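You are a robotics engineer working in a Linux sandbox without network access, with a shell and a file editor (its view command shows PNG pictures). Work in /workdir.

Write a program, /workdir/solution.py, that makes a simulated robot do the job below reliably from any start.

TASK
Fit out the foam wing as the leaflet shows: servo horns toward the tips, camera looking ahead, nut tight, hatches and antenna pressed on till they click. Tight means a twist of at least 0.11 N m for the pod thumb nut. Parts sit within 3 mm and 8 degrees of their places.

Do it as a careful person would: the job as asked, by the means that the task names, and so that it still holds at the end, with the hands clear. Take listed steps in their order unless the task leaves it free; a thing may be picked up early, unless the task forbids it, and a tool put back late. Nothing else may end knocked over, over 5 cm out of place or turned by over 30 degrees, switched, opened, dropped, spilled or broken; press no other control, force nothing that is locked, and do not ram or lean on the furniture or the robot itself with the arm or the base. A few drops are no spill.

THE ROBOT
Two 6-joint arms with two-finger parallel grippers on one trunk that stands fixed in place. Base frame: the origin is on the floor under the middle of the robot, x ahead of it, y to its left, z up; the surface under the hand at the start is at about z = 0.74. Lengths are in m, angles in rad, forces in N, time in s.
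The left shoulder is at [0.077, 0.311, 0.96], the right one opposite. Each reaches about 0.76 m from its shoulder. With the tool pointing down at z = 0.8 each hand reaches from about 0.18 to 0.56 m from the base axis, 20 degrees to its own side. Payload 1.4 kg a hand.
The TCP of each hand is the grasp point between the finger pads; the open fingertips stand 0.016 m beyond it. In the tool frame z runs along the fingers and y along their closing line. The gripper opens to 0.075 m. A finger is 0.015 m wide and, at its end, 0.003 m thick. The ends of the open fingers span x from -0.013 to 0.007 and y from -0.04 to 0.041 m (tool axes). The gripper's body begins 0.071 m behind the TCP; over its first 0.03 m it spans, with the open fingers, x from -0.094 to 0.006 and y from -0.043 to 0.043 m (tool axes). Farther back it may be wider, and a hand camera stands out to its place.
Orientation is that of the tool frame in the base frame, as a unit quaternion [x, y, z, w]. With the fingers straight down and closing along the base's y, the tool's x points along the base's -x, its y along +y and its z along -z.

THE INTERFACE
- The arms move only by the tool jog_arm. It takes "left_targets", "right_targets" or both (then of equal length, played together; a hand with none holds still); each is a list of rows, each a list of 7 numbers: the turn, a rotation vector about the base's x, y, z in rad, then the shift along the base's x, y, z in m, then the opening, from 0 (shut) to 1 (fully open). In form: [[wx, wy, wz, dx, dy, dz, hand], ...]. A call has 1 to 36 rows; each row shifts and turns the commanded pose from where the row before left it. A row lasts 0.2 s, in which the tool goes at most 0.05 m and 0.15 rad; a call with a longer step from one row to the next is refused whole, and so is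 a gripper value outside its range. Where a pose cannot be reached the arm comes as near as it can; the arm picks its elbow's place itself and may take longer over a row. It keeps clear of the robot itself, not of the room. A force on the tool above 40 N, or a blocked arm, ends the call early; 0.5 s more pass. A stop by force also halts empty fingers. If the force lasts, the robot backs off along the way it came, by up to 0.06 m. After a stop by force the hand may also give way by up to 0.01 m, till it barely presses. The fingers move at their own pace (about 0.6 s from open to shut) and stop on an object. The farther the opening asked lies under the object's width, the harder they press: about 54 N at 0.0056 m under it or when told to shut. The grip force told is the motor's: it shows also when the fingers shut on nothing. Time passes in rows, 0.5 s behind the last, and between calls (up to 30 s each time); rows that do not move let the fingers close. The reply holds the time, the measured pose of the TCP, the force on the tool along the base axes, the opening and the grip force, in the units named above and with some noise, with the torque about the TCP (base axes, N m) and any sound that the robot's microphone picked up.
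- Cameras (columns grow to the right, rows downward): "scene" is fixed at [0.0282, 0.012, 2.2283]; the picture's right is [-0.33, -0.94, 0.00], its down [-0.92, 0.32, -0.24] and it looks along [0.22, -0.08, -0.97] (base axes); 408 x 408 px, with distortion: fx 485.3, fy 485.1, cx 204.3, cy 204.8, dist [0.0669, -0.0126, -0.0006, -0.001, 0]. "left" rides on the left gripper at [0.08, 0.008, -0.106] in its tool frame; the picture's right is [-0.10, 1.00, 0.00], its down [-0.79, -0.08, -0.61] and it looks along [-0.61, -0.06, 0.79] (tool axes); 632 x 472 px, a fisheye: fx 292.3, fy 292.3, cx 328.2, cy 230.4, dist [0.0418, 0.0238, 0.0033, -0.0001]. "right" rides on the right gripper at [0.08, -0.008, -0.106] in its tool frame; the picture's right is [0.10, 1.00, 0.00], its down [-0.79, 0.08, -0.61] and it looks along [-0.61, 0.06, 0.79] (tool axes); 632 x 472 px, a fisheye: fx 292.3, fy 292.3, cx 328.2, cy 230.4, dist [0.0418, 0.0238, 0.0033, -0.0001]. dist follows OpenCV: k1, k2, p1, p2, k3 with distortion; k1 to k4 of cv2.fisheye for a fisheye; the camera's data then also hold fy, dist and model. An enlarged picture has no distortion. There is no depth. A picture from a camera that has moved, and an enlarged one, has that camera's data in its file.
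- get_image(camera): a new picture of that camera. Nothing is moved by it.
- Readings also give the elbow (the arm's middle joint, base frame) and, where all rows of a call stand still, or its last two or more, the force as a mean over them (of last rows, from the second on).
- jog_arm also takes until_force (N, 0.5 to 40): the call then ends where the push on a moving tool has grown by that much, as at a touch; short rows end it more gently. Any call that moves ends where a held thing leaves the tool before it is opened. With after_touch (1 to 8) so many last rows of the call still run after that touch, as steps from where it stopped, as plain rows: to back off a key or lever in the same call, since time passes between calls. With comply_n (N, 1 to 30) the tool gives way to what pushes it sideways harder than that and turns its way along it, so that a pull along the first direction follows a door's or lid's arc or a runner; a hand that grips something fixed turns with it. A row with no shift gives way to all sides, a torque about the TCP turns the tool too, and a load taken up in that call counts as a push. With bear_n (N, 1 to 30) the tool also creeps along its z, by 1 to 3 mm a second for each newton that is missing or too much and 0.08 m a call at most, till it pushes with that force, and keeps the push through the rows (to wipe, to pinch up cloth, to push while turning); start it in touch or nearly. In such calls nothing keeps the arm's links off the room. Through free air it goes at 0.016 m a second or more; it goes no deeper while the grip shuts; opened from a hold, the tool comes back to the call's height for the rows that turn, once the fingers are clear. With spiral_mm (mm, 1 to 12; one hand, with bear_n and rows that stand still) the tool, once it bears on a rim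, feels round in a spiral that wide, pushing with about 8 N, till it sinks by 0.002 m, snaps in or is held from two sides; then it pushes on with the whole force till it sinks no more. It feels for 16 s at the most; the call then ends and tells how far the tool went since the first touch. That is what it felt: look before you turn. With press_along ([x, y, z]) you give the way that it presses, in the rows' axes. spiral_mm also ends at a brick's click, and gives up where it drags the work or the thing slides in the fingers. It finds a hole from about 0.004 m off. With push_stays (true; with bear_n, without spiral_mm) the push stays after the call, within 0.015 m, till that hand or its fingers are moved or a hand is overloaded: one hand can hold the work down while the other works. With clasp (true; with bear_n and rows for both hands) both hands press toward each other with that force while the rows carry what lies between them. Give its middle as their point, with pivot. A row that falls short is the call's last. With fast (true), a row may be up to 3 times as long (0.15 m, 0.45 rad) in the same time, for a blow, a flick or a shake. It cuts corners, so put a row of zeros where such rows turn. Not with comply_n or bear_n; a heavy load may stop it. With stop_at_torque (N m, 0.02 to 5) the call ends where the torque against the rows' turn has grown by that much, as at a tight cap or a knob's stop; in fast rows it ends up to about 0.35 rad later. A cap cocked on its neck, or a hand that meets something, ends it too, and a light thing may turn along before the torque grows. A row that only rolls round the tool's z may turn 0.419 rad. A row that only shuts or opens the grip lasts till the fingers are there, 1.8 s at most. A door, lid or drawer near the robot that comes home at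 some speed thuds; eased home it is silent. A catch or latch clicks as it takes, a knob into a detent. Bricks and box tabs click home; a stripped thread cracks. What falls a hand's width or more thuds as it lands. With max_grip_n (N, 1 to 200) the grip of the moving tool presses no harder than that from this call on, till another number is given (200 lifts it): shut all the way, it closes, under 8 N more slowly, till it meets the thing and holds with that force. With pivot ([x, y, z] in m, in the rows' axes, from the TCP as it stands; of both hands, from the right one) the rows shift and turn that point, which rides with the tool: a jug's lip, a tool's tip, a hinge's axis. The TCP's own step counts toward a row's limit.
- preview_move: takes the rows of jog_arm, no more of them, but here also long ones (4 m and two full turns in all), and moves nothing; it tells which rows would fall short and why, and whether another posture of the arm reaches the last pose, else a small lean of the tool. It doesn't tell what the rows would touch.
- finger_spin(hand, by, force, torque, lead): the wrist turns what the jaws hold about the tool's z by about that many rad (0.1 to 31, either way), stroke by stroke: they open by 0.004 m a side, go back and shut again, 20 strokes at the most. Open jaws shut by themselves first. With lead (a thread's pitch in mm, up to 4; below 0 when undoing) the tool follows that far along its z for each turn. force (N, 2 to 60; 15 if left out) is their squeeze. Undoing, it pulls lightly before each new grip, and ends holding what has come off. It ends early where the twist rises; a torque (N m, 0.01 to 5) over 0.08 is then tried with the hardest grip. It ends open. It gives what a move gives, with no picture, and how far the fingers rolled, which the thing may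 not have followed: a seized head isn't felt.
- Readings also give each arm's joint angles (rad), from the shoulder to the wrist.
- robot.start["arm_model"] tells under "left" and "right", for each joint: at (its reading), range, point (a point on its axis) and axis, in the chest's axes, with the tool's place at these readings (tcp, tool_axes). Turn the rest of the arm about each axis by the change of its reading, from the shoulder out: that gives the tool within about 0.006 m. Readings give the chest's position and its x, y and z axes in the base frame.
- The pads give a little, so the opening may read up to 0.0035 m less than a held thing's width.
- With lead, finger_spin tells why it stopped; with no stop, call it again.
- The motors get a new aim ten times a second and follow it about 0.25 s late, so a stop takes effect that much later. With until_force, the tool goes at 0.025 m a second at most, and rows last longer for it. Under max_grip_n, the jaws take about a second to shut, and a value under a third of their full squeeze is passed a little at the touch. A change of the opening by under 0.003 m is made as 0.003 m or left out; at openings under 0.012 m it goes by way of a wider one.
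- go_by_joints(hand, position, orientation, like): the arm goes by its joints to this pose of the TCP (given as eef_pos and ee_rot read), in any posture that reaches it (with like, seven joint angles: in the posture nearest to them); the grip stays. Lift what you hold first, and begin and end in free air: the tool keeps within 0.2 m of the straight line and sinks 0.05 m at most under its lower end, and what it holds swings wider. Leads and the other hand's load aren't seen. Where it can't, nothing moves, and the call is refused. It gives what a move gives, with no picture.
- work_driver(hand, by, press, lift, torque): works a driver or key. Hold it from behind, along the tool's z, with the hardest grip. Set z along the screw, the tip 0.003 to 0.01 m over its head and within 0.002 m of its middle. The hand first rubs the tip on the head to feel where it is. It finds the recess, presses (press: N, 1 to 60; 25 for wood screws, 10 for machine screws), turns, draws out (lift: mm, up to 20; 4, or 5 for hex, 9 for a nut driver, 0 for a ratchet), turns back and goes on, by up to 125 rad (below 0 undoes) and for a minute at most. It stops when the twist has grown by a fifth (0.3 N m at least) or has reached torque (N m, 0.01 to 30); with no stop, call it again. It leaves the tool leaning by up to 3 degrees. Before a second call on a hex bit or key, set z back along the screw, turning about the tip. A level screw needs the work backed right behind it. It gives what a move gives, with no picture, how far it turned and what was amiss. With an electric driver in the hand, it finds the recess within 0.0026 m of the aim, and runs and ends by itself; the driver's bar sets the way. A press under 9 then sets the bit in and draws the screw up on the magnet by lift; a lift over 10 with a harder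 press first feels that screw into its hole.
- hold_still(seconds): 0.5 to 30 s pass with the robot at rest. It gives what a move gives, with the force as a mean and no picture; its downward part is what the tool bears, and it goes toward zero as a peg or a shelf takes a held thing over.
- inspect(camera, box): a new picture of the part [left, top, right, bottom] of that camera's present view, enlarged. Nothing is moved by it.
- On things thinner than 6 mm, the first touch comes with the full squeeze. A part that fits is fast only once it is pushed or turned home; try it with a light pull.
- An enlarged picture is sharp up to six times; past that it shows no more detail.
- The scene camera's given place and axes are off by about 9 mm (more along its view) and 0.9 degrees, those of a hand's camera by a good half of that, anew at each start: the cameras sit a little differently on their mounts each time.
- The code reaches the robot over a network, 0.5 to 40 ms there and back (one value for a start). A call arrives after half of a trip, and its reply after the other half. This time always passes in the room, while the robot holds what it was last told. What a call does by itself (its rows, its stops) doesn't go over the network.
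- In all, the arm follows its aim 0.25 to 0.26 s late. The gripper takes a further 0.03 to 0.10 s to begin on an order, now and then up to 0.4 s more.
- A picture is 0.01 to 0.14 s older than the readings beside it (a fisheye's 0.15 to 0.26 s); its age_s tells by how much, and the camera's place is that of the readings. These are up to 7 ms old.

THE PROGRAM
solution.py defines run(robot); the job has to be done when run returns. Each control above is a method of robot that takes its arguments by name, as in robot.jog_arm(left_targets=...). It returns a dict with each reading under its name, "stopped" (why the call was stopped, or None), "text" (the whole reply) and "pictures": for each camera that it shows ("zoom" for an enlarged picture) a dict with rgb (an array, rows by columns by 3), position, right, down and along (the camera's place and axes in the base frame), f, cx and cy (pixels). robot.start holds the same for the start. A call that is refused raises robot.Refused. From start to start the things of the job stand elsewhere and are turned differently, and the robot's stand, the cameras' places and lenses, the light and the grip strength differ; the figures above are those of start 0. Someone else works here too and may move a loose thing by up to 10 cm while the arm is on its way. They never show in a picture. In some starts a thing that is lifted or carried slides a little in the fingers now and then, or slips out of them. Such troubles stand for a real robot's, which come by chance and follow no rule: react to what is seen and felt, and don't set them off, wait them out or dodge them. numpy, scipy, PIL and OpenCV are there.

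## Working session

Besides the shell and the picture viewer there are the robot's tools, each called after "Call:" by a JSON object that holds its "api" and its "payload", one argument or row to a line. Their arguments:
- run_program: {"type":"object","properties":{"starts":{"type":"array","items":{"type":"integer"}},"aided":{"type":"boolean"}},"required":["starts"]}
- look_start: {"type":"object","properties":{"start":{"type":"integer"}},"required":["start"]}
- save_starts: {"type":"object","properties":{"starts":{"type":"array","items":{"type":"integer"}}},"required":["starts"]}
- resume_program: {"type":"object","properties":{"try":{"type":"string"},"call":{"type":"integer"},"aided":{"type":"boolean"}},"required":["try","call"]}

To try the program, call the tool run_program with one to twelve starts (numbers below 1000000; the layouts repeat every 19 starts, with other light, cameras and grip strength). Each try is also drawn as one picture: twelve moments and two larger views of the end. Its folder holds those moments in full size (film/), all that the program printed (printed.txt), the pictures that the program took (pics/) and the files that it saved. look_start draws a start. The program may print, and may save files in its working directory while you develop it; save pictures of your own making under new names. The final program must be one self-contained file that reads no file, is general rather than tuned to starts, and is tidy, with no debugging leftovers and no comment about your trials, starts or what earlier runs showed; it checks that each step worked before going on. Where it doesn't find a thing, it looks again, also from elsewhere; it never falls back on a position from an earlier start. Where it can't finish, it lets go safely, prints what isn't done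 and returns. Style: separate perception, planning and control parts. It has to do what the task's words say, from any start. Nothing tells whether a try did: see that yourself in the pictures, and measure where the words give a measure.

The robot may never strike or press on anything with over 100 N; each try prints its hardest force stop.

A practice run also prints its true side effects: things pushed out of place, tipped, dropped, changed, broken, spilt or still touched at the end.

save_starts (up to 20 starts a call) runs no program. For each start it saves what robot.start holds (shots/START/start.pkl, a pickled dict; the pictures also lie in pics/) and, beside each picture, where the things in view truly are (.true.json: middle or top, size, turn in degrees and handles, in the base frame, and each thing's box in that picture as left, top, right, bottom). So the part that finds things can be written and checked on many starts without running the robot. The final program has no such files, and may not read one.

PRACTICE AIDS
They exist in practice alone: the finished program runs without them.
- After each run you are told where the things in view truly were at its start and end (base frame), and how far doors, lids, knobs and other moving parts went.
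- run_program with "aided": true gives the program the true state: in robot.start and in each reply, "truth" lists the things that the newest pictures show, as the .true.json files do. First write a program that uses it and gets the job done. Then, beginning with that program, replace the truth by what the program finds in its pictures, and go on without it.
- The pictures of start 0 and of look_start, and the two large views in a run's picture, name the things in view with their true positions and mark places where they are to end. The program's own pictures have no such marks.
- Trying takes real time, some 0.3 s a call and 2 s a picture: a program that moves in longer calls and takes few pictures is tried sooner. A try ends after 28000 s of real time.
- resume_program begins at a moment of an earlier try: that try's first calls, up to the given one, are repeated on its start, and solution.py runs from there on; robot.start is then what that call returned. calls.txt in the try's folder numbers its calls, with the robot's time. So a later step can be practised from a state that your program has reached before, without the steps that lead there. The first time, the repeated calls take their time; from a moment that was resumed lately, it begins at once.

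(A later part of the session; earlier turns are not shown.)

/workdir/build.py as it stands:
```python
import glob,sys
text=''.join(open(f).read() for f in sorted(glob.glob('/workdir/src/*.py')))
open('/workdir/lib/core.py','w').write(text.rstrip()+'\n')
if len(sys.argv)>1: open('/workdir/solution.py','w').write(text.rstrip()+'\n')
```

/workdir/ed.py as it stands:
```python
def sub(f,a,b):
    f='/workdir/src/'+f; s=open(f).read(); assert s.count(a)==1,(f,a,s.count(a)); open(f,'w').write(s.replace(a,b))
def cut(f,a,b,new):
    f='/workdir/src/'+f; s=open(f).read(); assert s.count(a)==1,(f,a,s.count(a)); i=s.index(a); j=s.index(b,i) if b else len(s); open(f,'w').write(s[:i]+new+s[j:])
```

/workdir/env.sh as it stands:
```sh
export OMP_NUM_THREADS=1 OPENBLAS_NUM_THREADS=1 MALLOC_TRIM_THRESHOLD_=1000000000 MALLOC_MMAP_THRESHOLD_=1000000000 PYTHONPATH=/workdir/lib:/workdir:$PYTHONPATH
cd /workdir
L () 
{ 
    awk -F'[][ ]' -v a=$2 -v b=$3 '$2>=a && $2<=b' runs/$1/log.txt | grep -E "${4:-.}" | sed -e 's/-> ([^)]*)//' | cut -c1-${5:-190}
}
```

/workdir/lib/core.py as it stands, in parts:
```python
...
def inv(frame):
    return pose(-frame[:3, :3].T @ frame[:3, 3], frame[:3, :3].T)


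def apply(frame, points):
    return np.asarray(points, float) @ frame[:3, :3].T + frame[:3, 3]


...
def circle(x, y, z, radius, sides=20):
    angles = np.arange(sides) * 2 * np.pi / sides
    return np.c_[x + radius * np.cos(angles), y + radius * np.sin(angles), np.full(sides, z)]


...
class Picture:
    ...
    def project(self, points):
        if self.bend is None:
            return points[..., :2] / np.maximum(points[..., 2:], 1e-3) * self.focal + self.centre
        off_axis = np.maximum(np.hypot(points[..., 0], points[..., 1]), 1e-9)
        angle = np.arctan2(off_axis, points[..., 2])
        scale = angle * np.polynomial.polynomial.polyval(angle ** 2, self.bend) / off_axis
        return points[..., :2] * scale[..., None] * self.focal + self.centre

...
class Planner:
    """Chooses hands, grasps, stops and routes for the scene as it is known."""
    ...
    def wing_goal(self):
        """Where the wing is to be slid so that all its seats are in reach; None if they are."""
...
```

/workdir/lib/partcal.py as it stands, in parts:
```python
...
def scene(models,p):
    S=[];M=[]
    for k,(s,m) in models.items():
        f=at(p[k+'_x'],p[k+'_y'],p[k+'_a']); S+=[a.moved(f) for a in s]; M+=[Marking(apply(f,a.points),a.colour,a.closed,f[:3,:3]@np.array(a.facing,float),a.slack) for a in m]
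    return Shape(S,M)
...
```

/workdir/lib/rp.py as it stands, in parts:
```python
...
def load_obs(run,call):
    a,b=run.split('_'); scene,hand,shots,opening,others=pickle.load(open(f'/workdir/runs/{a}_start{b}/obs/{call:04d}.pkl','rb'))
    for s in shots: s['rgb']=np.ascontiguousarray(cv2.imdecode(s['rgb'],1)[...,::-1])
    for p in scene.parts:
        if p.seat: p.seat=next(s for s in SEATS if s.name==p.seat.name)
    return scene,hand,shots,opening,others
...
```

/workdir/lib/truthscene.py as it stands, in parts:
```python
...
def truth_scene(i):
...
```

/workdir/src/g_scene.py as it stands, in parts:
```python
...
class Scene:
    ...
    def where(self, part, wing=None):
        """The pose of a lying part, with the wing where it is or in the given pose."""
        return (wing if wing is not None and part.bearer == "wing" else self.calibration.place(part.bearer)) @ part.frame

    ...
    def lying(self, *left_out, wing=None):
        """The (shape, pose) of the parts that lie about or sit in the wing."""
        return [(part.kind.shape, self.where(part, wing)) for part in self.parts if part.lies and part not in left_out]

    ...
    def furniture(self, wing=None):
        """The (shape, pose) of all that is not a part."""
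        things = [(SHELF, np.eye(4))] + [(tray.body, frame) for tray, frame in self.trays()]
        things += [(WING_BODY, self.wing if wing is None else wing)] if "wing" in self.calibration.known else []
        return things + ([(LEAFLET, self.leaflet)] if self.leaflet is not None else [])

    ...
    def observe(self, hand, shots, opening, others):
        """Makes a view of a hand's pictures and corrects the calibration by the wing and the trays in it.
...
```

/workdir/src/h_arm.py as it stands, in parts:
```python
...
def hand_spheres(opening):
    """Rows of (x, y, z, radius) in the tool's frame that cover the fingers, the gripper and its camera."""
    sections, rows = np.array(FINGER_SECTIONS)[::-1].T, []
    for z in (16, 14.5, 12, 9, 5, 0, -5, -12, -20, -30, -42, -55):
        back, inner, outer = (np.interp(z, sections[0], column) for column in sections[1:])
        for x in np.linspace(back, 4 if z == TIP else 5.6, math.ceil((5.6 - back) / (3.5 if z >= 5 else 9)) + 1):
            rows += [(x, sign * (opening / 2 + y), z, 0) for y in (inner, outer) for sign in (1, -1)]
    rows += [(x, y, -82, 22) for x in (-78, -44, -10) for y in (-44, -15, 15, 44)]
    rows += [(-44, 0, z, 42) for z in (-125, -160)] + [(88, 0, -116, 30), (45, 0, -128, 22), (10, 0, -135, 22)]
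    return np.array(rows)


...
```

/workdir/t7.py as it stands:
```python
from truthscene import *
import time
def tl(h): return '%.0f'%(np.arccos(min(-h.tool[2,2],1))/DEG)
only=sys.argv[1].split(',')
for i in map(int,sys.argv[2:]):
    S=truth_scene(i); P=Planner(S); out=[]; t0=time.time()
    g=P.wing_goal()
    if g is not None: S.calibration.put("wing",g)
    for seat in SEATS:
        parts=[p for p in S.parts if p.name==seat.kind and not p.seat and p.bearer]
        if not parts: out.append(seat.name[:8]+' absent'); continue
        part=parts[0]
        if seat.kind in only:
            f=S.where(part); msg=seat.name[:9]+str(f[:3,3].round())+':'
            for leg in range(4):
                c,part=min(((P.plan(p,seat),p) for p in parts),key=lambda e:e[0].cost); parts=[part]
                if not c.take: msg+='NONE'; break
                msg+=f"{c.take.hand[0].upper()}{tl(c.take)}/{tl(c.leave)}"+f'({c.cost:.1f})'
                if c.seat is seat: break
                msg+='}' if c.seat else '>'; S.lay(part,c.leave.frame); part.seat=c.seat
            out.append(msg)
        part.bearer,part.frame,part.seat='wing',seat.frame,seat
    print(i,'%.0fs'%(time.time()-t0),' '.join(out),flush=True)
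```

```bash
cd /workdir; sed -n 1,349p src/c_catalogue.py
```

```text
# ======================================================================================
# Catalogue: the wing, the trays, the fingers and the parts
# ======================================================================================
# The wing's frame has x toward the tail, y to the robot's left and z up from the table.
# A part's frame lies under its middle, with the axes that it has when it is fitted.

TABLE = 740.0
TRAY_FLOOR, RIM = 4.0, 10.0
DECK = 27.0             # top of the fuselage
FUSELAGE_WIDTH = 63.6
STUD_X = 108.0
TIP = 16.0              # the fingertips lie this far beyond the TCP
FULL_OPENING = 75.0


def wing_top(x, y):
    """Height of the wing panel's upper surface."""
    span = np.abs(y)
    leading, trailing = -101.42 + 0.5775 * span, 95.9 + 0.1912 * span
    s = np.clip((x - leading) / (trailing - leading), 1e-4, 1.05)
    section = 0.2969 * s ** 0.5 - 0.126 * s - 0.3516 * s ** 2 + 0.2843 * s ** 3 - 0.1015 * s ** 4
    return 2.8 + 10 * (25.16 - 0.0629 * span) * section


def draped(corners, pieces, closed=False):
    """A line between the corners, laid on the wing panel."""
    corners = np.array(corners + corners[:1] if closed else corners, float)
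    steps = np.arange((len(corners) - 1) * pieces + (not closed)) / pieces
    x, y = (np.interp(steps, np.arange(len(corners)), column) for column in corners.T)
    return np.c_[x, y, wing_top(x, y)]


def leading_edge(y):
    return -102.17 + 0.5882 * y


def hinge_line(y):
    return 57.43 + 0.2664 * y


def trailing_edge(y):
    return 94.94 + 0.1913 * y


def make_wing():
    def panel_pocket(x, y, a, b):
        return Marking(draped([(x - a, y - b), (x + a, y - b), (x + a, y + b), (x - a, y + b)], 3, True), "hollow")

    markings = [Marking(rectangle(x - a, x + a, -b, b, DECK), "hollow") for x, a, b in
                ((-123.2, 9.5, 10.5), (-61.1, 35.4, 17.4), (-7, 7.5, 14.5), (46.9, 13.4, 18.4), (75.1, 8, 18.5))]
    markings += [Marking([(23, -27, DECK), (23, 27, DECK)], "hollow", False),
                 Marking([(17, 27, DECK), (17, -27, DECK)], "hollow", False),
                 panel_pocket(-11, -72, 14.5, 14.5), panel_pocket(-11, 72, 12.5, 12.5)]
    half = [panel_pocket(63, 122, 12, 12.5),
            Marking(draped([(23, 36), (23, 110.5), (17, 110.5), (17, 36)], 4), "hollow", False),
            Marking(draped([(leading_edge(160) + 12, 160), (hinge_line(160) - 2, 160)], 8), "orange", False),
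            Marking(draped([(hinge_line(186) - 2, 186), (leading_edge(186) + 12, 186)], 8), "orange", False),
            Marking(draped([(hinge_line(194), 194), (hinge_line(52), 52), (trailing_edge(52) - 2, 52)], 6),
                    "orange", False),
            Marking([(trailing_edge(y), y, 3.4) for y in (54, 219)], "orange", False),
            Marking(draped([(trailing_edge(220) - 1, 220), (hinge_line(220) + 1, 220)], 2), "orange", False),
            Marking(rectangle(48.6, 110, 199.3, 204.7, 21.8), "hollow", slack=0.3)]
    markings += half + [Marking(mirrored(m.points), m.colour, m.closed, slack=m.slack) for m in half]
    side = [(-137, 11.6, 0), (-102.9, 27.8, 0), (100.1, 27.8, 0), (141, 17, 0)]
    solids = [Solid([np.vstack([side, mirrored(side)]) + z * Z for z in (4, DECK - 4)], "foam", 4, creases=False)]
    for sign in (1, -1):
        solids.append(Solid([[(leading_edge(y) + 8.27 + a, sign * y, 3.8 + b) for a, b in ((0, 0), (6, 1), (6, -0.5))]
                             for y in (36, 218)], "foam", 7.07, creases=False))
    solids += [box(44.2, 114.2, y - 6.1, y + 6.1, 0, 21.8, "black", 1.2, creases=False) for y in (202, -202)]
    solids += [lathe([(2, DECK), (2, DECK + 3.4), (1, DECK + 4.9)], "black", x, y, 10, creases=False)
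               for x in (-98.5, 4.5, 32.5, 85.5) for y in (-21.4, 21.4)]

    def unreliable(place, way, solid):
        return (((solid == 0) & (np.abs(place[:, 0]) < 98))
                | ((solid == 1) | (solid == 2)) & ((np.abs(place[:, 2] - 3.8) > 1e-6) | (np.abs(way[:, 1]) < 0.5))
                | ((solid == 3) | (solid == 4)) & (place[:, 2] < 19)
                | (solid > 4) & (place[:, 2] < DECK + 0.01))

    return Shape(solids, markings, 2.5).without(unreliable)


def make_wing_body():
    """The wing as a plain obstacle, without its pockets."""
    solids = list(WING.solids[:1] + WING.solids[3:]) + [
        lathe([(2.3, DECK), (2.3, 37)], "foam", STUD_X, sides=6), lathe([(2, DECK), (2, 33.3)], "foam", 125, sides=6)]
    for sign in (1, -1):
        rings = []
        for y in (0, 220):
            x = leading_edge(y) + np.array([0.005, 0.04, 0.12, 0.21, 0.3, 0.42, 0.6, 0.8, 1]) * (197 - 0.397 * y)
            rings.append([(x[0], sign * y, 0), *np.c_[x, np.full(9, sign * y), wing_top(x, y)], (x[-1], sign * y, 0)])
        solids.append(Solid(rings, "foam"))
    return Shape(solids, spacing=50)


# Per section of a finger: z, its back edge's x, and the y of its inner and outer faces from the pad.
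FINGER_SECTIONS = [(16, -3.6, 0, 1.5), (14.5, -6.3, 0, 2.7), (5, -14.9, 0, 4.4), (-5, -22.8, 0, 6.1),
                   (-14, -31.5, 0.75, 8), (-30, -48.4, 2.3, 15), (-45, -69.9, 4.9, 21.1), (-57, -87.9, 5.7, 25.3),
                   (-66, -90, 5.7, 25.3)]


@functools.lru_cache(maxsize=64)
def fingers(opening):
    """Both fingers in the tool's frame, with the rail that they run on."""
    solids = []
    for sign in (1, -1):
        rings = [rectangle(back, 4 if z == TIP else 5.6, sign * (opening / 2 + inner), sign * (opening / 2 + outer), z)
                 for z, back, inner, outer in FINGER_SECTIONS]
        solids += [Solid(pair, "black", creases=False) for pair in zip(rings, rings[1:])]
    solids.append(box(-94, 7, -60, 60, -101, -64, "black", outline=False))
    return Shape(solids, spacing=2.0).without(
        lambda place, way, _: (np.abs(way[:, 2]) < 1e-3) & (place[:, 2] < TIP) | (place[:, 2] < -45))


def decal(x0, x1, y0, y1, z, colour):
    return box(x0, x1, y0, y1, z - 0.5, z + 0.05, colour, outline=False)


def make_servo():
    horn = Solid([rectangle(-3.4, 3.4, -7.3, -4.8, 13), rectangle(-1.9, 1.9, -7.3, -4.8, 25)], "white", outline=False)
    return Shape([block(23, 24, 0, 12.1, "blue", 1.1), decal(-7, 7, 0, 9.1, 12.1, "yellow"),
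                  lathe([(4, 12), (4, 13.3)], "white", 0, -6, 10, outline=False), horn],
                 [Marking(rectangle(-7.1, 7.1, 0, 9.15, 12.1), "yellow")])


def make_transmitter():
    ribs = [box(-12, 12, y - 0.75, y + 0.75, 10, 12.5, "purple", outline=False) for y in (-11.5, -8.3, 8.3, 11.5)]
    return Shape([block(28, 28, 0, 10, "purple", 1), lathe([(5.3, 10), (5.3, 14)], "gold", sides=6, outline=False),
                  lathe([(3, 14), (3, 20.6), (2.15, 22)], "gold", sides=14)] + ribs)


def make_camera():
    lens = shift(-4.7, 0, 16.3) @ turn(Y, -75.6 * DEG)
    return Shape([block(18, 20, 0, 8.2, "teal", 0.8), box(-4.7, 9, -9.45, 9.45, 8.2, 24.9, "black", 1),
                  box(-3.8, 8.7, 9.5, 11.5, 9.4, 22, "teal", 0.8), box(-3.8, 8.7, -11.5, -9.5, 9.4, 22, "teal", 0.8),
                  lathe([(6.7, -1), (6.7, 6.8)], "black", sides=16, creases=False).moved(lens),
                  lathe([(8, 6.8), (8, 11.6)], "black", sides=16, creases=False).moved(lens)])


def make_pod():
    """The origin lies in the hole for the stud."""
    shaft = shift(0, 0, 18.8) @ turn(Y, 90 * DEG)
    return Shape([Solid([octagon(-10.9, 35.8, 15, 2.6, z) for z in (0, 3.5)], "crimson"),
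                  box(28.3, 33, -10.9, 10.9, 2.5, 29.8, "crimson", 1),
                  lathe([(9.4, 34), (9.4, 45.4)], "gold").moved(shaft),
                  box(47.5, 52, -50, 50, 15, 22.6, "black", outline=False)],
                 [Marking(circle(x, 0, 3.5, 2.45, 10)[::-1], "crimson") for x in (0, 17)])


def make_nut():
    return Shape([lathe([(8.85, 3), (8.85, 12)], "teal"), lathe([(6.5, 0), (6.5, 3)], "teal", sides=14, creases=False),
                  lathe([(2.2, 11), (2.2, 12.05)], "black", sides=8, outline=False)],
                 [Marking(circle(0, 0, 12, 2.25, 10), "hollow")], 1.2)


def make_fin():
    """The origin lies under the middle of the root."""
    outline = [(-29.8, 0), (29.8, 0), (29.8, 21), (44.2, 78), (16.8, 78), (-29.8, 20.8)]
    stripe = [(2.1, 2, 60), (8.7, 2, 68.1), (41.7, 2, 68.1), (39.6, 2, 60)]
    return Shape([Solid([[(x, y, z) for x, z in outline] for y in (-2, 2)], "orange"),
                  Solid([[(x, y, z) for x, _, z in stripe] for y in (-2.05, 2.05)], "black", outline=False)],
                 [Marking(stripe, "black", facing=Y), Marking(mirrored(stripe), "black", facing=-Y)], 2.0)


def make_hatch(length, height, colour):
    rings = [octagon(inset - length / 2, length / 2 - inset, 27 - inset, 2.3, z)
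             for inset, z in ((0, 0), (0, height - 4.9), (5, height))]
    return Shape([Solid(rings, colour)], spacing=2.0)


def make_antenna():
    return Shape([lathe([(6, 0), (6, 9.8)], "gold", sides=16), lathe([(5.7, 9.8), (5.7, 18), (4.3, 19.8)], "black", sides=16),
                  lathe([(2.5, 19.8), (2.5, 26.6)], "black", sides=12, creases=False),
                  lathe([(3, 26.6), (8.8, 30.7), (8.8, 42.5), (7, 45)], "white", sides=16)])


def make_tray():
    """The floor and the four walls, with the edges of the rim and of the label."""
    def rim(inset):
        corner = [(150 - inset, 84.2), (147.4 - 0.7 * inset, 90.4 - 0.7 * inset), (141.2, 93 - inset)]
        side = [(x, y, RIM) for x, y in corner] + [(-x, y, RIM) for x, y in corner[::-1]]
        return np.vstack([side, mirrored(side)])

    walls = [box(-150, 150, y, y + 3, 0, RIM, "tray", outline=False) for y in (-93, 90)]
    walls += [box(x, x + 3, -93, 93, 0, RIM, "tray", outline=False) for x in (-150, 147)]
    return Shape(walls + [block(300, 186, 0, TRAY_FLOOR, "tray", outline=False)],
                 [Marking(rim(0), "tray", slack=0.2), Marking(rim(2.9), "hollow", slack=0.2),
                  Marking(rectangle(-141.8, -132.5, -48.2, 48.2, TRAY_FLOOR), "white")], 4.0)


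def make_tray_body(holders):
    return Shape(TRAY.solids + [box(x - a, x + a, y - b, y + b, 0, top, "tray") for x, y, a, b, top in holders], spacing=50)


def make_leaflet():
    """The origin lies in the middle of the card's foot, with x toward its back."""
    return Shape([Solid([[(0, y, 0), (150, y, 0), (150, y, 275), (125, y, 275)] for y in (-225, 225)], "white")], spacing=50)


@dataclass
class Grip:
    """Two opposite faces to hold a part by, given by the box between them."""
    axis: int               # the fingers close along this axis of the part
    low: tuple
    high: tuple


class Kind:
    """A kind of part.  It is the same after a turn of 360 / `turns` degrees about z, and also upside
    down if it is reversible.  `lettering` gives the half sizes of the print on its top.  A thin part
    shows only its edge to the camera of the hand that holds it.  `knobs` are the points to press it on."""

    def __init__(self, shape, colour, turns, grips, lettering=None, reversible=False, thin=False, tray="left", knobs=None):
        self.shape, self.colour, self.turns, self.grips = shape, colour, turns, grips
        self.lettering, self.thin, self.tray = lettering, thin, tray
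        self.knobs = np.array(knobs or [(0, 0, shape.high[2])], float)
        self.symmetries = [turn(Z, 2 * np.pi * step / turns) for step in range(turns)]
        if reversible:
            self.symmetries += [shift(0, 0, shape.high[2]) @ turn(Y, np.pi) @ other for other in self.symmetries]
        square = abs(2 * shape.high[0] - shape.high[2]) < 2
        self.lookalikes = [shift(*shape.middle) @ turn(Y, angle * DEG) @ shift(*-shape.middle)
                           for angle in range(0, 360 if lettering else 1, 90 if square else 180)]
        coloured = np.vstack([solid.corners for solid in shape.solids if solid.colour == colour])
        self.spot, self.spot_size = (coloured.min(0) + coloured.max(0)) / 2, np.sort(np.ptp(coloured, axis=0) + 2)
        hull = ConvexHull(shape.corners).equations
        volumes = [np.prod(np.ptp(solid.corners, axis=0) + 2 * solid.radius) for solid in shape.solids]
        self.centre = np.average([solid.corners.mean(0) for solid in shape.solids], 0, volumes)
        heights = -(hull @ np.r_[self.centre, 1])
        self.rests = [-Z]       # the directions of the part that can point down
        for down in (X, -X, Y, -Y, Z):
            for _ in range(8):
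                face = (heights / np.maximum(hull[:, :3] @ down, 1e-9)).argmin()
                down = hull[face, :3]
            if heights[face] < 3 * heights.min() and all(
                    symmetry[:3, :3] @ down @ rest < 0.9 for rest in self.rests for symmetry in self.symmetries):
                self.rests.append(down)

    def resting(self, down, angle, x, y, floor):
        """The pose with `down` pointing down, turned by an angle, and with its coloured spot above (x, y)."""
        axis = np.cross(down, -Z)
        frame = turn(Z, angle) @ turn(unit(axis) if axis @ axis > 1e-9 else Y, math.acos(np.clip(-down[2], -1, 1)))
        spot = apply(frame, self.spot)
        return shift(x - spot[0], y - spot[1], floor - apply(frame, self.shape.corners)[:, 2].min()) @ frame


def box_grips(length, width, height, inset):
    """The pairs of faces of a block, with edges rounded by `inset`, that fit between the fingers."""
    low, high = np.array([-length / 2, -width / 2, 0]), np.array([length / 2, width / 2, height])
    return [Grip(axis, low + inset * (1 - way), high - inset * (1 - way)) for axis, way in enumerate(np.eye(3))
            if (high - low)[axis] < FULL_OPENING - 9]


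def plain_kind(length, width, height, colour, radius, lettering):
    return Kind(Shape([block(length, width, 0, height, colour, radius)]), colour, 2,
                box_grips(length, width, height, radius), lettering)


WING = make_wing()
WING_BODY = make_wing_body()
TRAY = make_tray()
TRAY_LABEL = Shape([box(-143, -131, -50, 50, 0, TRAY_FLOOR, "white")], spacing=50)
LEAFLET = make_leaflet()
SHELF = Shape([box(-200, 160, -425, 425, 843, 895, "black")], spacing=1000)      # the robot's own, in the base frame
KINDS = {
    "spar": Kind(Shape([block(5, 220, 0, 12, "black", 0.8)], spacing=2.5), "black", 2,
                 [Grip(0, (-2.5, -10, 0.8), (2.5, 10, 11.2)), Grip(2, (-1.7, -10, 0), (1.7, 10, 12))],
                 reversible=True, thin=True, tray="right", knobs=[(0, y, 12) for y in (0, -50, 50)]),
    "servo": Kind(make_servo(), "blue", 1, box_grips(23, 24, 12.1, 1), knobs=[(0, 6, 12.1)]),
    "battery": plain_kind(70, 34, 24, "yellow", 2.5, (22, 3.5)),
    "autopilot": plain_kind(26, 36, 16, "green", 0.9, (4.5, 11)),
    "receiver": plain_kind(14, 28, 15, "white", 0.8, (3, 5)),
    "motor driver": plain_kind(15, 36, 15, "red", 3.1, (2, 11)),
    "transmitter": Kind(make_transmitter(), "purple", 4, box_grips(28, 28, 10, 1), knobs=[(x, 0, 10) for x in (-10.5, 10.5)]),
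    "satellite": Kind(Shape([block(24, 24, 0, 13, "black", 1), block(18.1, 18.1, 12, 17, "tan", 0.4)]), "black", 4,
                      box_grips(24, 24, 13, 1)),
    "pod": Kind(make_pod(), "crimson", 1, [Grip(1, (29, -10.9, 4), (32.5, 10.9, 29))],
                knobs=[(7, y, 3.5) for y in (-10, 10)]),
    "nut": Kind(make_nut(), "teal", 24, [Grip(1, (-1, -8.85, 3), (1, 8.85, 12)), Grip(2, (-5, -5, 0), (5, 5, 12))], tray="right"),
    "tail hatch": Kind(make_hatch(64, 16, "black"), "black", 2, [Grip(1, (-29, -27, 0), (29, 27, 11))], tray="right"),
    "nose hatch": Kind(make_hatch(114, 19, "orange"), "orange", 2, [Grip(1, (-54, -27, 0), (54, 27, 14))], tray="right"),
    "antenna": Kind(make_antenna(), "gold", 24, [Grip(1, (-1, -8.8, 31), (1, 8.8, 42.5)), Grip(2, (-4, -4, 0), (4, 4, 45))],
                    tray="right"),
    "camera": Kind(make_camera(), "teal", 1, [Grip(1, (-3, -11.5, 10), (8, 11.5, 21.2))], knobs=[(2, 0, 24.9)]),
    "fin": Kind(make_fin(), "orange", 1, [Grip(1, (18, -2, 46), (36, 2, 77)), Grip(0, (-29.8, -2, 0), (29.8, 2, 21))],
                thin=True, knobs=[(21, 0, 78)]),
}


@dataclass
class Tray:
    name: str
    body: Shape
    holders: list       # the kinds of part that it has holders for, each with its pose in the tray


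TRAYS = {
    "left": Tray("gear tray", make_tray_body([(19.7, -61.9, 23, 5, 16), (101.7, -61.9, 23, 5, 16), (81.9, 20.1, 2, 2, 12)]),
                 [("fin", shift(19.7, -61.9, TRAY_FLOOR)), ("fin", shift(101.7, -61.9, TRAY_FLOOR)),
                  ("pod", shift(81.9, 20.1, TRAY_FLOOR))]),
    "right": Tray("hatch tray", make_tray_body([(-82, 67.9, 10, 5.5, 12), (98, 67.9, 10, 5.5, 12), (35, -59, 2.5, 2.5, 12)]),
                  [("spar", shift(8, 67.9, TRAY_FLOOR) @ turn(Z, np.pi / 2))]),
}


@dataclass(eq=False)
class Seat:
    """A part's place in the wing.  Coming down, the part first touches at the height `rim` over its
    place; it may be let go anywhere below the height `caught`.  `rise` tells how much higher a
    pocket's rim is on its +x and its +y side than opposite.  `leans` limits, in degrees, how far the
    tool may lean toward its camera's side."""
    name: str
    kind: str
    frame: np.ndarray
    rim: float
    caught: float
    fit: str
    rise: tuple = (0, 0)
    leans: tuple = (-90, 90)


def deck_pocket(name, kind, x, floor):
    return Seat(name, kind, shift(x, 0, floor), DECK - floor, min(DECK - floor - 0.5, 9), "pocket")


def panel_pocket(name, kind, x, y, floor, angle=0.0):
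    half = KINDS[kind].shape.high[:2]
    rims = np.array([[wing_top(*(x, y) + side * half * way) for side in (1, -1)] for way in np.eye(2)]) - floor
    return Seat(name, kind, shift(x, y, floor) @ turn(Z, angle), rims.mean(), rims.min() - 0.5, "pocket", rims[:, 0] - rims[:, 1])


SEATS = [
    Seat("spar", "spar", shift(20, 0, 10), DECK - 10, 13.5, "slot"),
    panel_pocket("left servo", "servo", 63, 122, 6, np.pi),
    panel_pocket("right servo", "servo", 63, -122, 6),
    deck_pocket("battery", "battery", -61.1, 12),
    deck_pocket("autopilot", "autopilot", 46.9, 19),
    deck_pocket("radio receiver", "receiver", -7, 19),
    deck_pocket("motor driver", "motor driver", 75.1, 19),
    panel_pocket("video transmitter", "transmitter", -11, -72, 13),
    panel_pocket("satellite receiver", "satellite", -11, 72, 13),
    Seat("motor pod", "pod", shift(STUD_X, 0, DECK), 10, 3, "stud"),
    Seat("thumb nut", "nut", shift(STUD_X, 0, DECK + 3.5), 6.5, 4, "thread", leans=(10, 35)),
    Seat("tail hatch", "tail hatch", shift(59, 0, DECK), 5, 3.5, "click"),
    Seat("nose hatch", "nose hatch", shift(-47, 0, DECK), 5, 3.5, "click"),
    Seat("antenna", "antenna", shift(-11, -72, 27), 8, 5, "click", leans=(-8, 8)),
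    deck_pocket("camera", "camera", -123.2, 19),
    Seat("right fin", "fin", shift(79.2, -202, 3.3), 18.5, 13.5, "slot"),
    Seat("left fin", "fin", shift(79.2, 202, 3.3), 18.5, 13.5, "slot"),
]
NUT_SEAT = next(seat for seat in SEATS if seat.fit == "thread")
```

```bash
cd /workdir; source env.sh; cat > t12.py <<'E'
from truthscene import *
import matplotlib; matplotlib.use('Agg'); import matplotlib.pyplot as plt
ids=list(map(int,sys.argv[1:])); fig,ax=plt.subplots(2,(len(ids)+1)//2,figsize=(7*((len(ids)+1)//2),11))
for a,i in zip(ax.ravel(),ids):
    S=truth_scene(i); P=Planner(S); g=P.wing_goal()
    for sh,f in S.furniture()+S.lying()+([(WING_BODY,g)] if g is not None else []):
        for so in sh.solids:
            p=apply(f,so.corners)[:,:2]
            try: h=ConvexHull(p).vertices
            except: continue
            a.fill(-p[h,1],p[h,0],alpha=0.3,color='c' if f is g else 'gray' if so.colour in('tray','foam','white') or sh is SHELF else 'r')
    for p in S.parts:
        if p.bearer: q=S.where(p)[:3,3]; a.text(-q[1],q[0],p.name[:3],fontsize=8)
    for y in(300,-300): a.add_patch(plt.Circle((y,60),530,fill=False,ls=':'))
    a.set_xlim(-560,560); a.set_ylim(50,800); a.set_aspect(1); a.set_title(str(i))
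plt.tight_layout(); plt.savefig('v/a.png',dpi=70)
E
python3 t12.py 3 4 11 14 12 10 2>&1 | tail -3
```

```text
    import matplotlib; matplotlib.use('Agg'); import matplotlib.pyplot as plt
    ^^^^^^^^^^^^^^^^^
ModuleNotFoundError: No module named 'matplotlib'
```

```bash
cd /workdir; source env.sh; cat > t12.py <<'E'
from truthscene import *
ids=list(map(int,sys.argv[1:])); ims=[]; k=0.62
for i in ids:
    S=truth_scene(i); P=Planner(S); g=P.wing_goal(); im=np.full((int(750*k),int(1120*k),3),255,np.uint8)
    px=lambda p:np.c_[(560-p[:,1])*k,(800-p[:,0])*k].round().astype(np.int32)
    for sh,f in S.furniture()+S.lying()+([(WING_BODY,g)] if g is not None else []):
        for so in sh.solids:
            cv2.polylines(im,[cv2.convexHull(px(apply(f,so.corners)))],True,(200,200,0) if f is g else (120,120,120) if so.colour in('tray','foam','white') or sh is SHELF else (0,0,220))
    for p in S.parts:
        if p.bearer: cv2.putText(im,p.name[:3],tuple(map(int,px(S.where(p)[None,:3,3])[0])),0,0.35,(0,0,0))
    for y in(300,-300): cv2.circle(im,tuple(map(int,px(np.array([[60,y]]))[0])),int(530*k),(0,160,0))
    cv2.putText(im,str(i),(10,25),0,0.8,(0,0,0)); ims.append(im)
ims+=[ims[0]*0]*(len(ims)%2)
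cv2.imwrite('v/a.png',np.vstack([np.hstack(ims[j:j+2]) for j in range(0,len(ims),2)]))
E
python3 t12.py 3 4 11 14 12 10 2>&1 | tail -3
```

```text
(no output)
```

View /workdir/v/a.png

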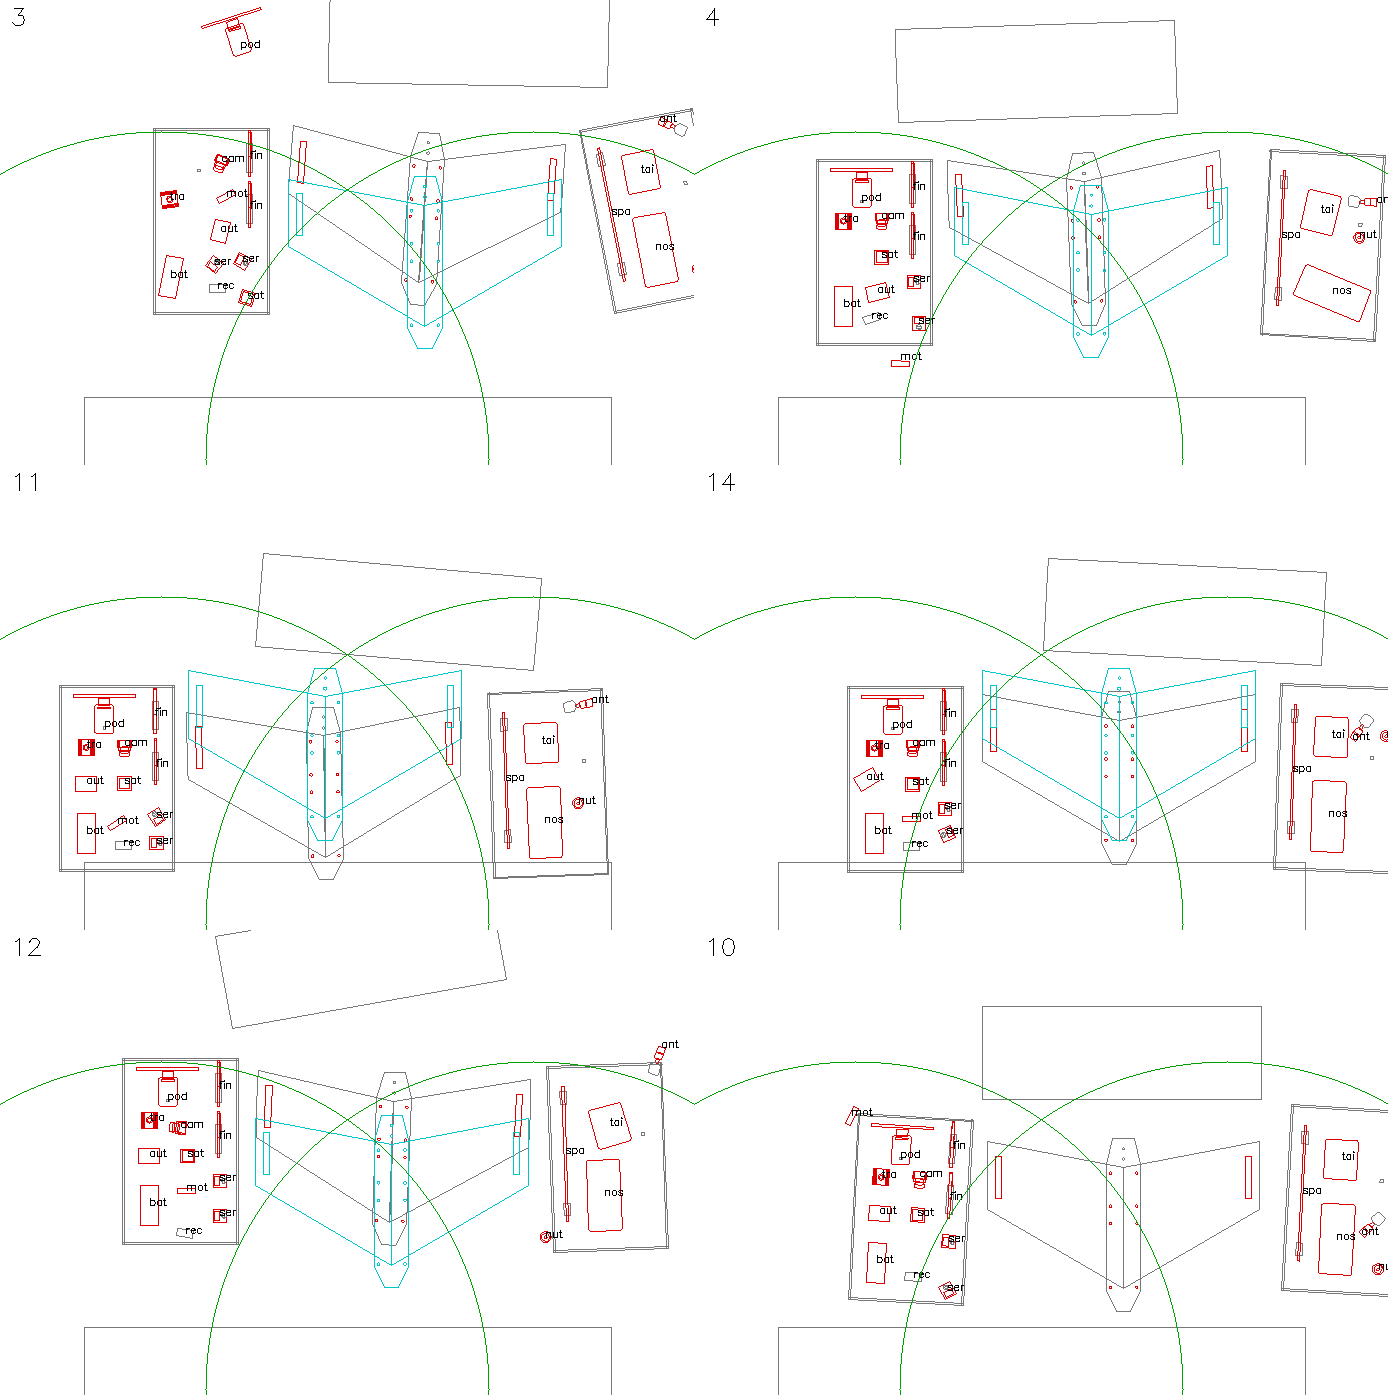

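```bash
cd /workdir; source env.sh; ls runs/027_start0/film | head -20; python3 - <<'E'
import cv2,glob
f=sorted(glob.glob('runs/027_start0/film/*'))
print([cv2.imread(x).shape for x in f[:2]])
ims=[cv2.imread(x) for x in (f[4],f[7])]
import numpy as np
cv2.imwrite('v/a.png',np.hstack(ims))
E
```

```text
00_0s.png
01_24s.png
02_56s.png
03_72s.png
04_95s.png
05_119s.png
06_140s.png
07_166s.png
08_197s.png
09_234s.png
10_291s.png
11_343s.png
[(400, 640, 3), (400, 640, 3)]
```

View /workdir/v/a.png

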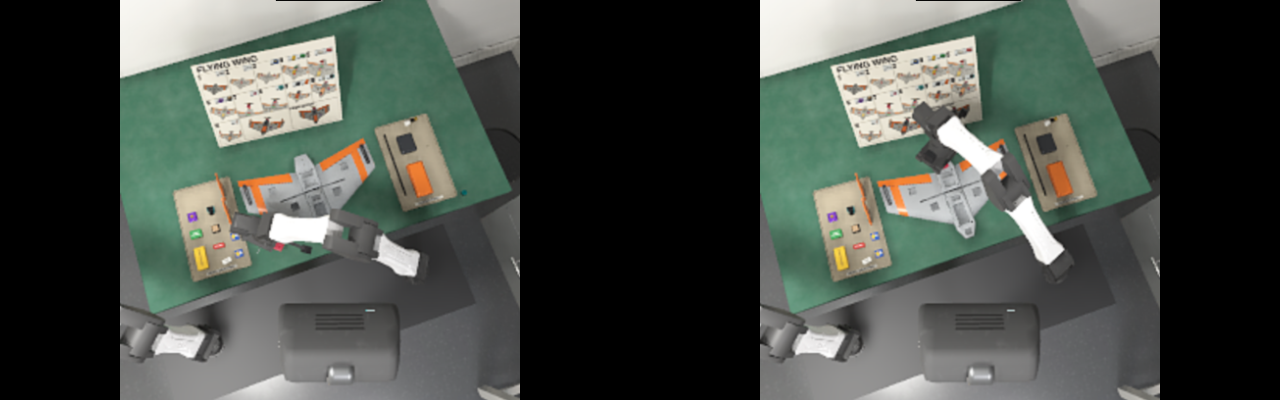

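```bash
cd /workdir; source env.sh; cat lib/rp.py; grep -l "watch" runs/02[1-7]_start*/log.txt | head; grep -h -n "watch" runs/027_start*/log.txt | head -5 | cut -c1-150
```

```text
"""offline replay of an observation"""
from cal import *
import core
def load_obs(run,call):
    a,b=run.split('_'); scene,hand,shots,opening,others=pickle.load(open(f'/workdir/runs/{a}_start{b}/obs/{call:04d}.pkl','rb'))
    for s in shots: s['rgb']=np.ascontiguousarray(cv2.imdecode(s['rgb'],1)[...,::-1])
    for p in scene.parts:
        if p.seat: p.seat=next(s for s in SEATS if s.name==p.seat.name)
    return scene,hand,shots,opening,others
def replay(run,call):
    scene,*rest=load_obs(run,call); return scene,scene.observe(*rest)
def part(scene,name): return next(p for p in scene.parts if p.name==name)
def f6(s): return '('+' '.join(f'{x:.1f}' for x in s[:3])+' | '+' '.join(f'{x/DEG:.1f}' for x in s[3:])+')'
runs/023_start0/log.txt
runs/027_start5/log.txt
runs/027_start9/log.txt
229:[235 389s] watch True (0.1 -0.0 0.0 | -0.0 0.6 -0.0)
244:[252 415s] watch True (-0.5 -0.0 0.7 | -0.0 0.9 -0.0)
259:[269 442s] watch True (-0.2 -0.0 0.2 | -0.0 0.3 -0.0)
187:[194 326s] watch True (-0.3 0.0 0.2 | 0.0 -0.4 0.0)
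202:[211 355s] watch True (-0.6 0.0 0.7 | 0.0 -0.7 0.0)
```

```bash
cd /workdir; source env.sh; ls runs/027_start5/obs | tr '\n' ' ' | cut -c1-600; python3 - <<'E'
from rp import *
import glob
ims=[]
for run,lo,hi in (('027_5',233,236),('027_9',192,195)):
  for c in range(lo,hi):
    try: scene,hand,shots,opening,others=load_obs(run,c)
    except Exception as e: continue
    v=scene.observe(hand,shots,opening,others); P=v.pictures[-1]; im=cv2.resize(shots[-1]['rgb'][...,::-1],None,fx=1.5,fy=1.5,interpolation=cv2.INTER_CUBIC)
    im=(255*(im/255.)**0.55).astype(np.uint8)
    tool=others[0][1]
    for (x0,x1,y,z0,z1),col in (((-94,6,43,-101,-71),(0,255,0)),((-100,12,66,-104,-60),(0,0,255))):
        pts=np.array([(x,yy,z) for x in(x0,x1) for yy in(-y,y) for z in(z0,z1)],float)
        for a in range(8):
            for b in range(a):
                if (pts[a]!=pts[b]).sum()==1:
                    q=P.project(apply(inv(v.camera)@tool,np.linspace(pts[a],pts[b],8)))*1.5
                    cv2.polylines(im,[q.astype(np.int32)],False,col,1)
    ims.append(im); print(run,c,hand)
cv2.imwrite('v/a.png',np.hstack(ims[:2]))
E
```

```text
0004.pkl 0008.pkl 0012.pkl 0016.pkl 0020.pkl 0022.pkl 0030.pkl 0033.pkl 0043.pkl 0046.pkl 0055.pkl 0058.pkl 0066.pkl 0069.pkl 0072.pkl 0077.pkl 0081.pkl 0084.pkl 0087.pkl 0094.pkl 0099.pkl 0108.pkl 0118.pkl 0130.pkl 0133.pkl 0141.pkl 0149.pkl 0158.pkl 0161.pkl 0164.pkl 0171.pkl 0173.pkl 0175.pkl 0179.pkl 0187.pkl 0198.pkl 0206.pkl 0209.pkl 0219.pkl 0222.pkl 0232.pkl 0235.pkl 0239.pkl 0249.pkl 0252.pkl 0256.pkl 0266.pkl 0269.pkl 0273.pkl 0283.pkl 
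027_5 235 left
027_9 194 left
```

View /workdir/v/a.png

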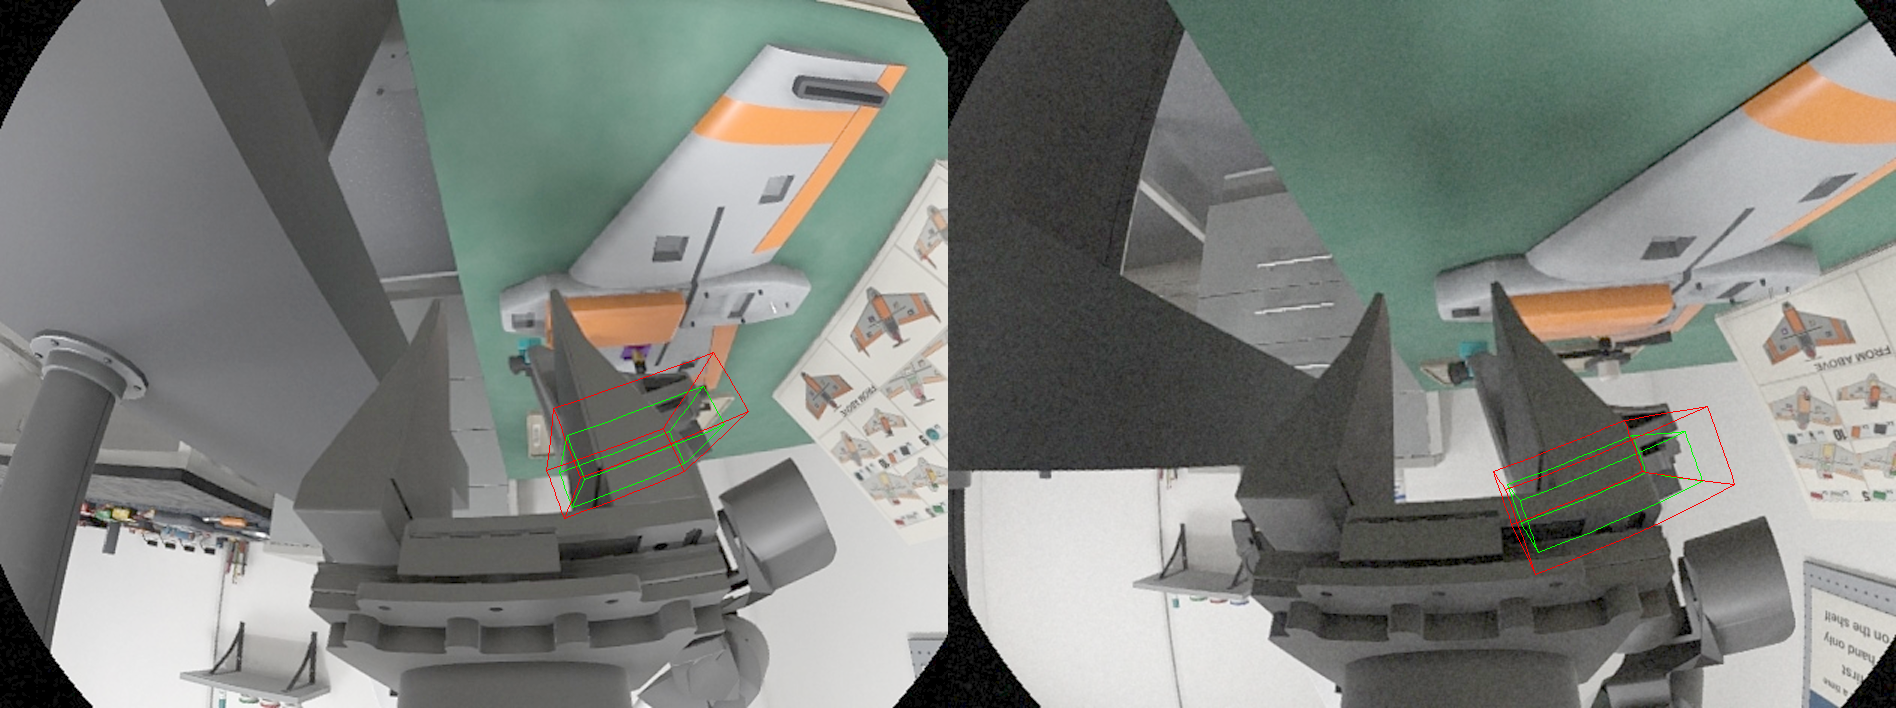

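```bash
cd /workdir; source env.sh; python3 - <<'E'
from ed import *
sub('h_arm.py','for z in (16, 14.5, 12, 9, 5, 0, -5, -12, -20, -30, -42, -55):','for z in (16, 14.5, 12, 9, 5, 0, -5, -12, -20, -30, -42, -55, -66):')
sub('h_arm.py','''    rows += [(x, y, -82, 22) for x in (-78, -44, -10) for y in (-44, -15, 15, 44)]
''','''    rows += [(x, y, -84, 20) for x in (-80, -56, -32, -8) for y in (-30, 0, 30)]
''')
E
python3 build.py; (python3 t7.py "motor driver" 4; python3 t7.py servo,receiver 11 14) & (python3 t7.py pod 3; python3 t7.py antenna 12); wait
```

```text
3 4s motor pod[724. 173. 740.]:NONE
12 5s antenna[ 612. -507.  749.]:NONE
4 32s motor dri[221. 228. 748.]:NONE
11 30s left serv[191. 308. 744.]:L15/15(1.4) right ser[191. 308. 744.]:NONE radio rec[187. 362. 744.]:NONE
14 37s left serv[206. 153. 744.]:R15/15(3.6) right ser[206. 153. 744.]:L30/30(5.0)>R0/0(1.5) radio rec[186. 210. 744.]:NONE
```

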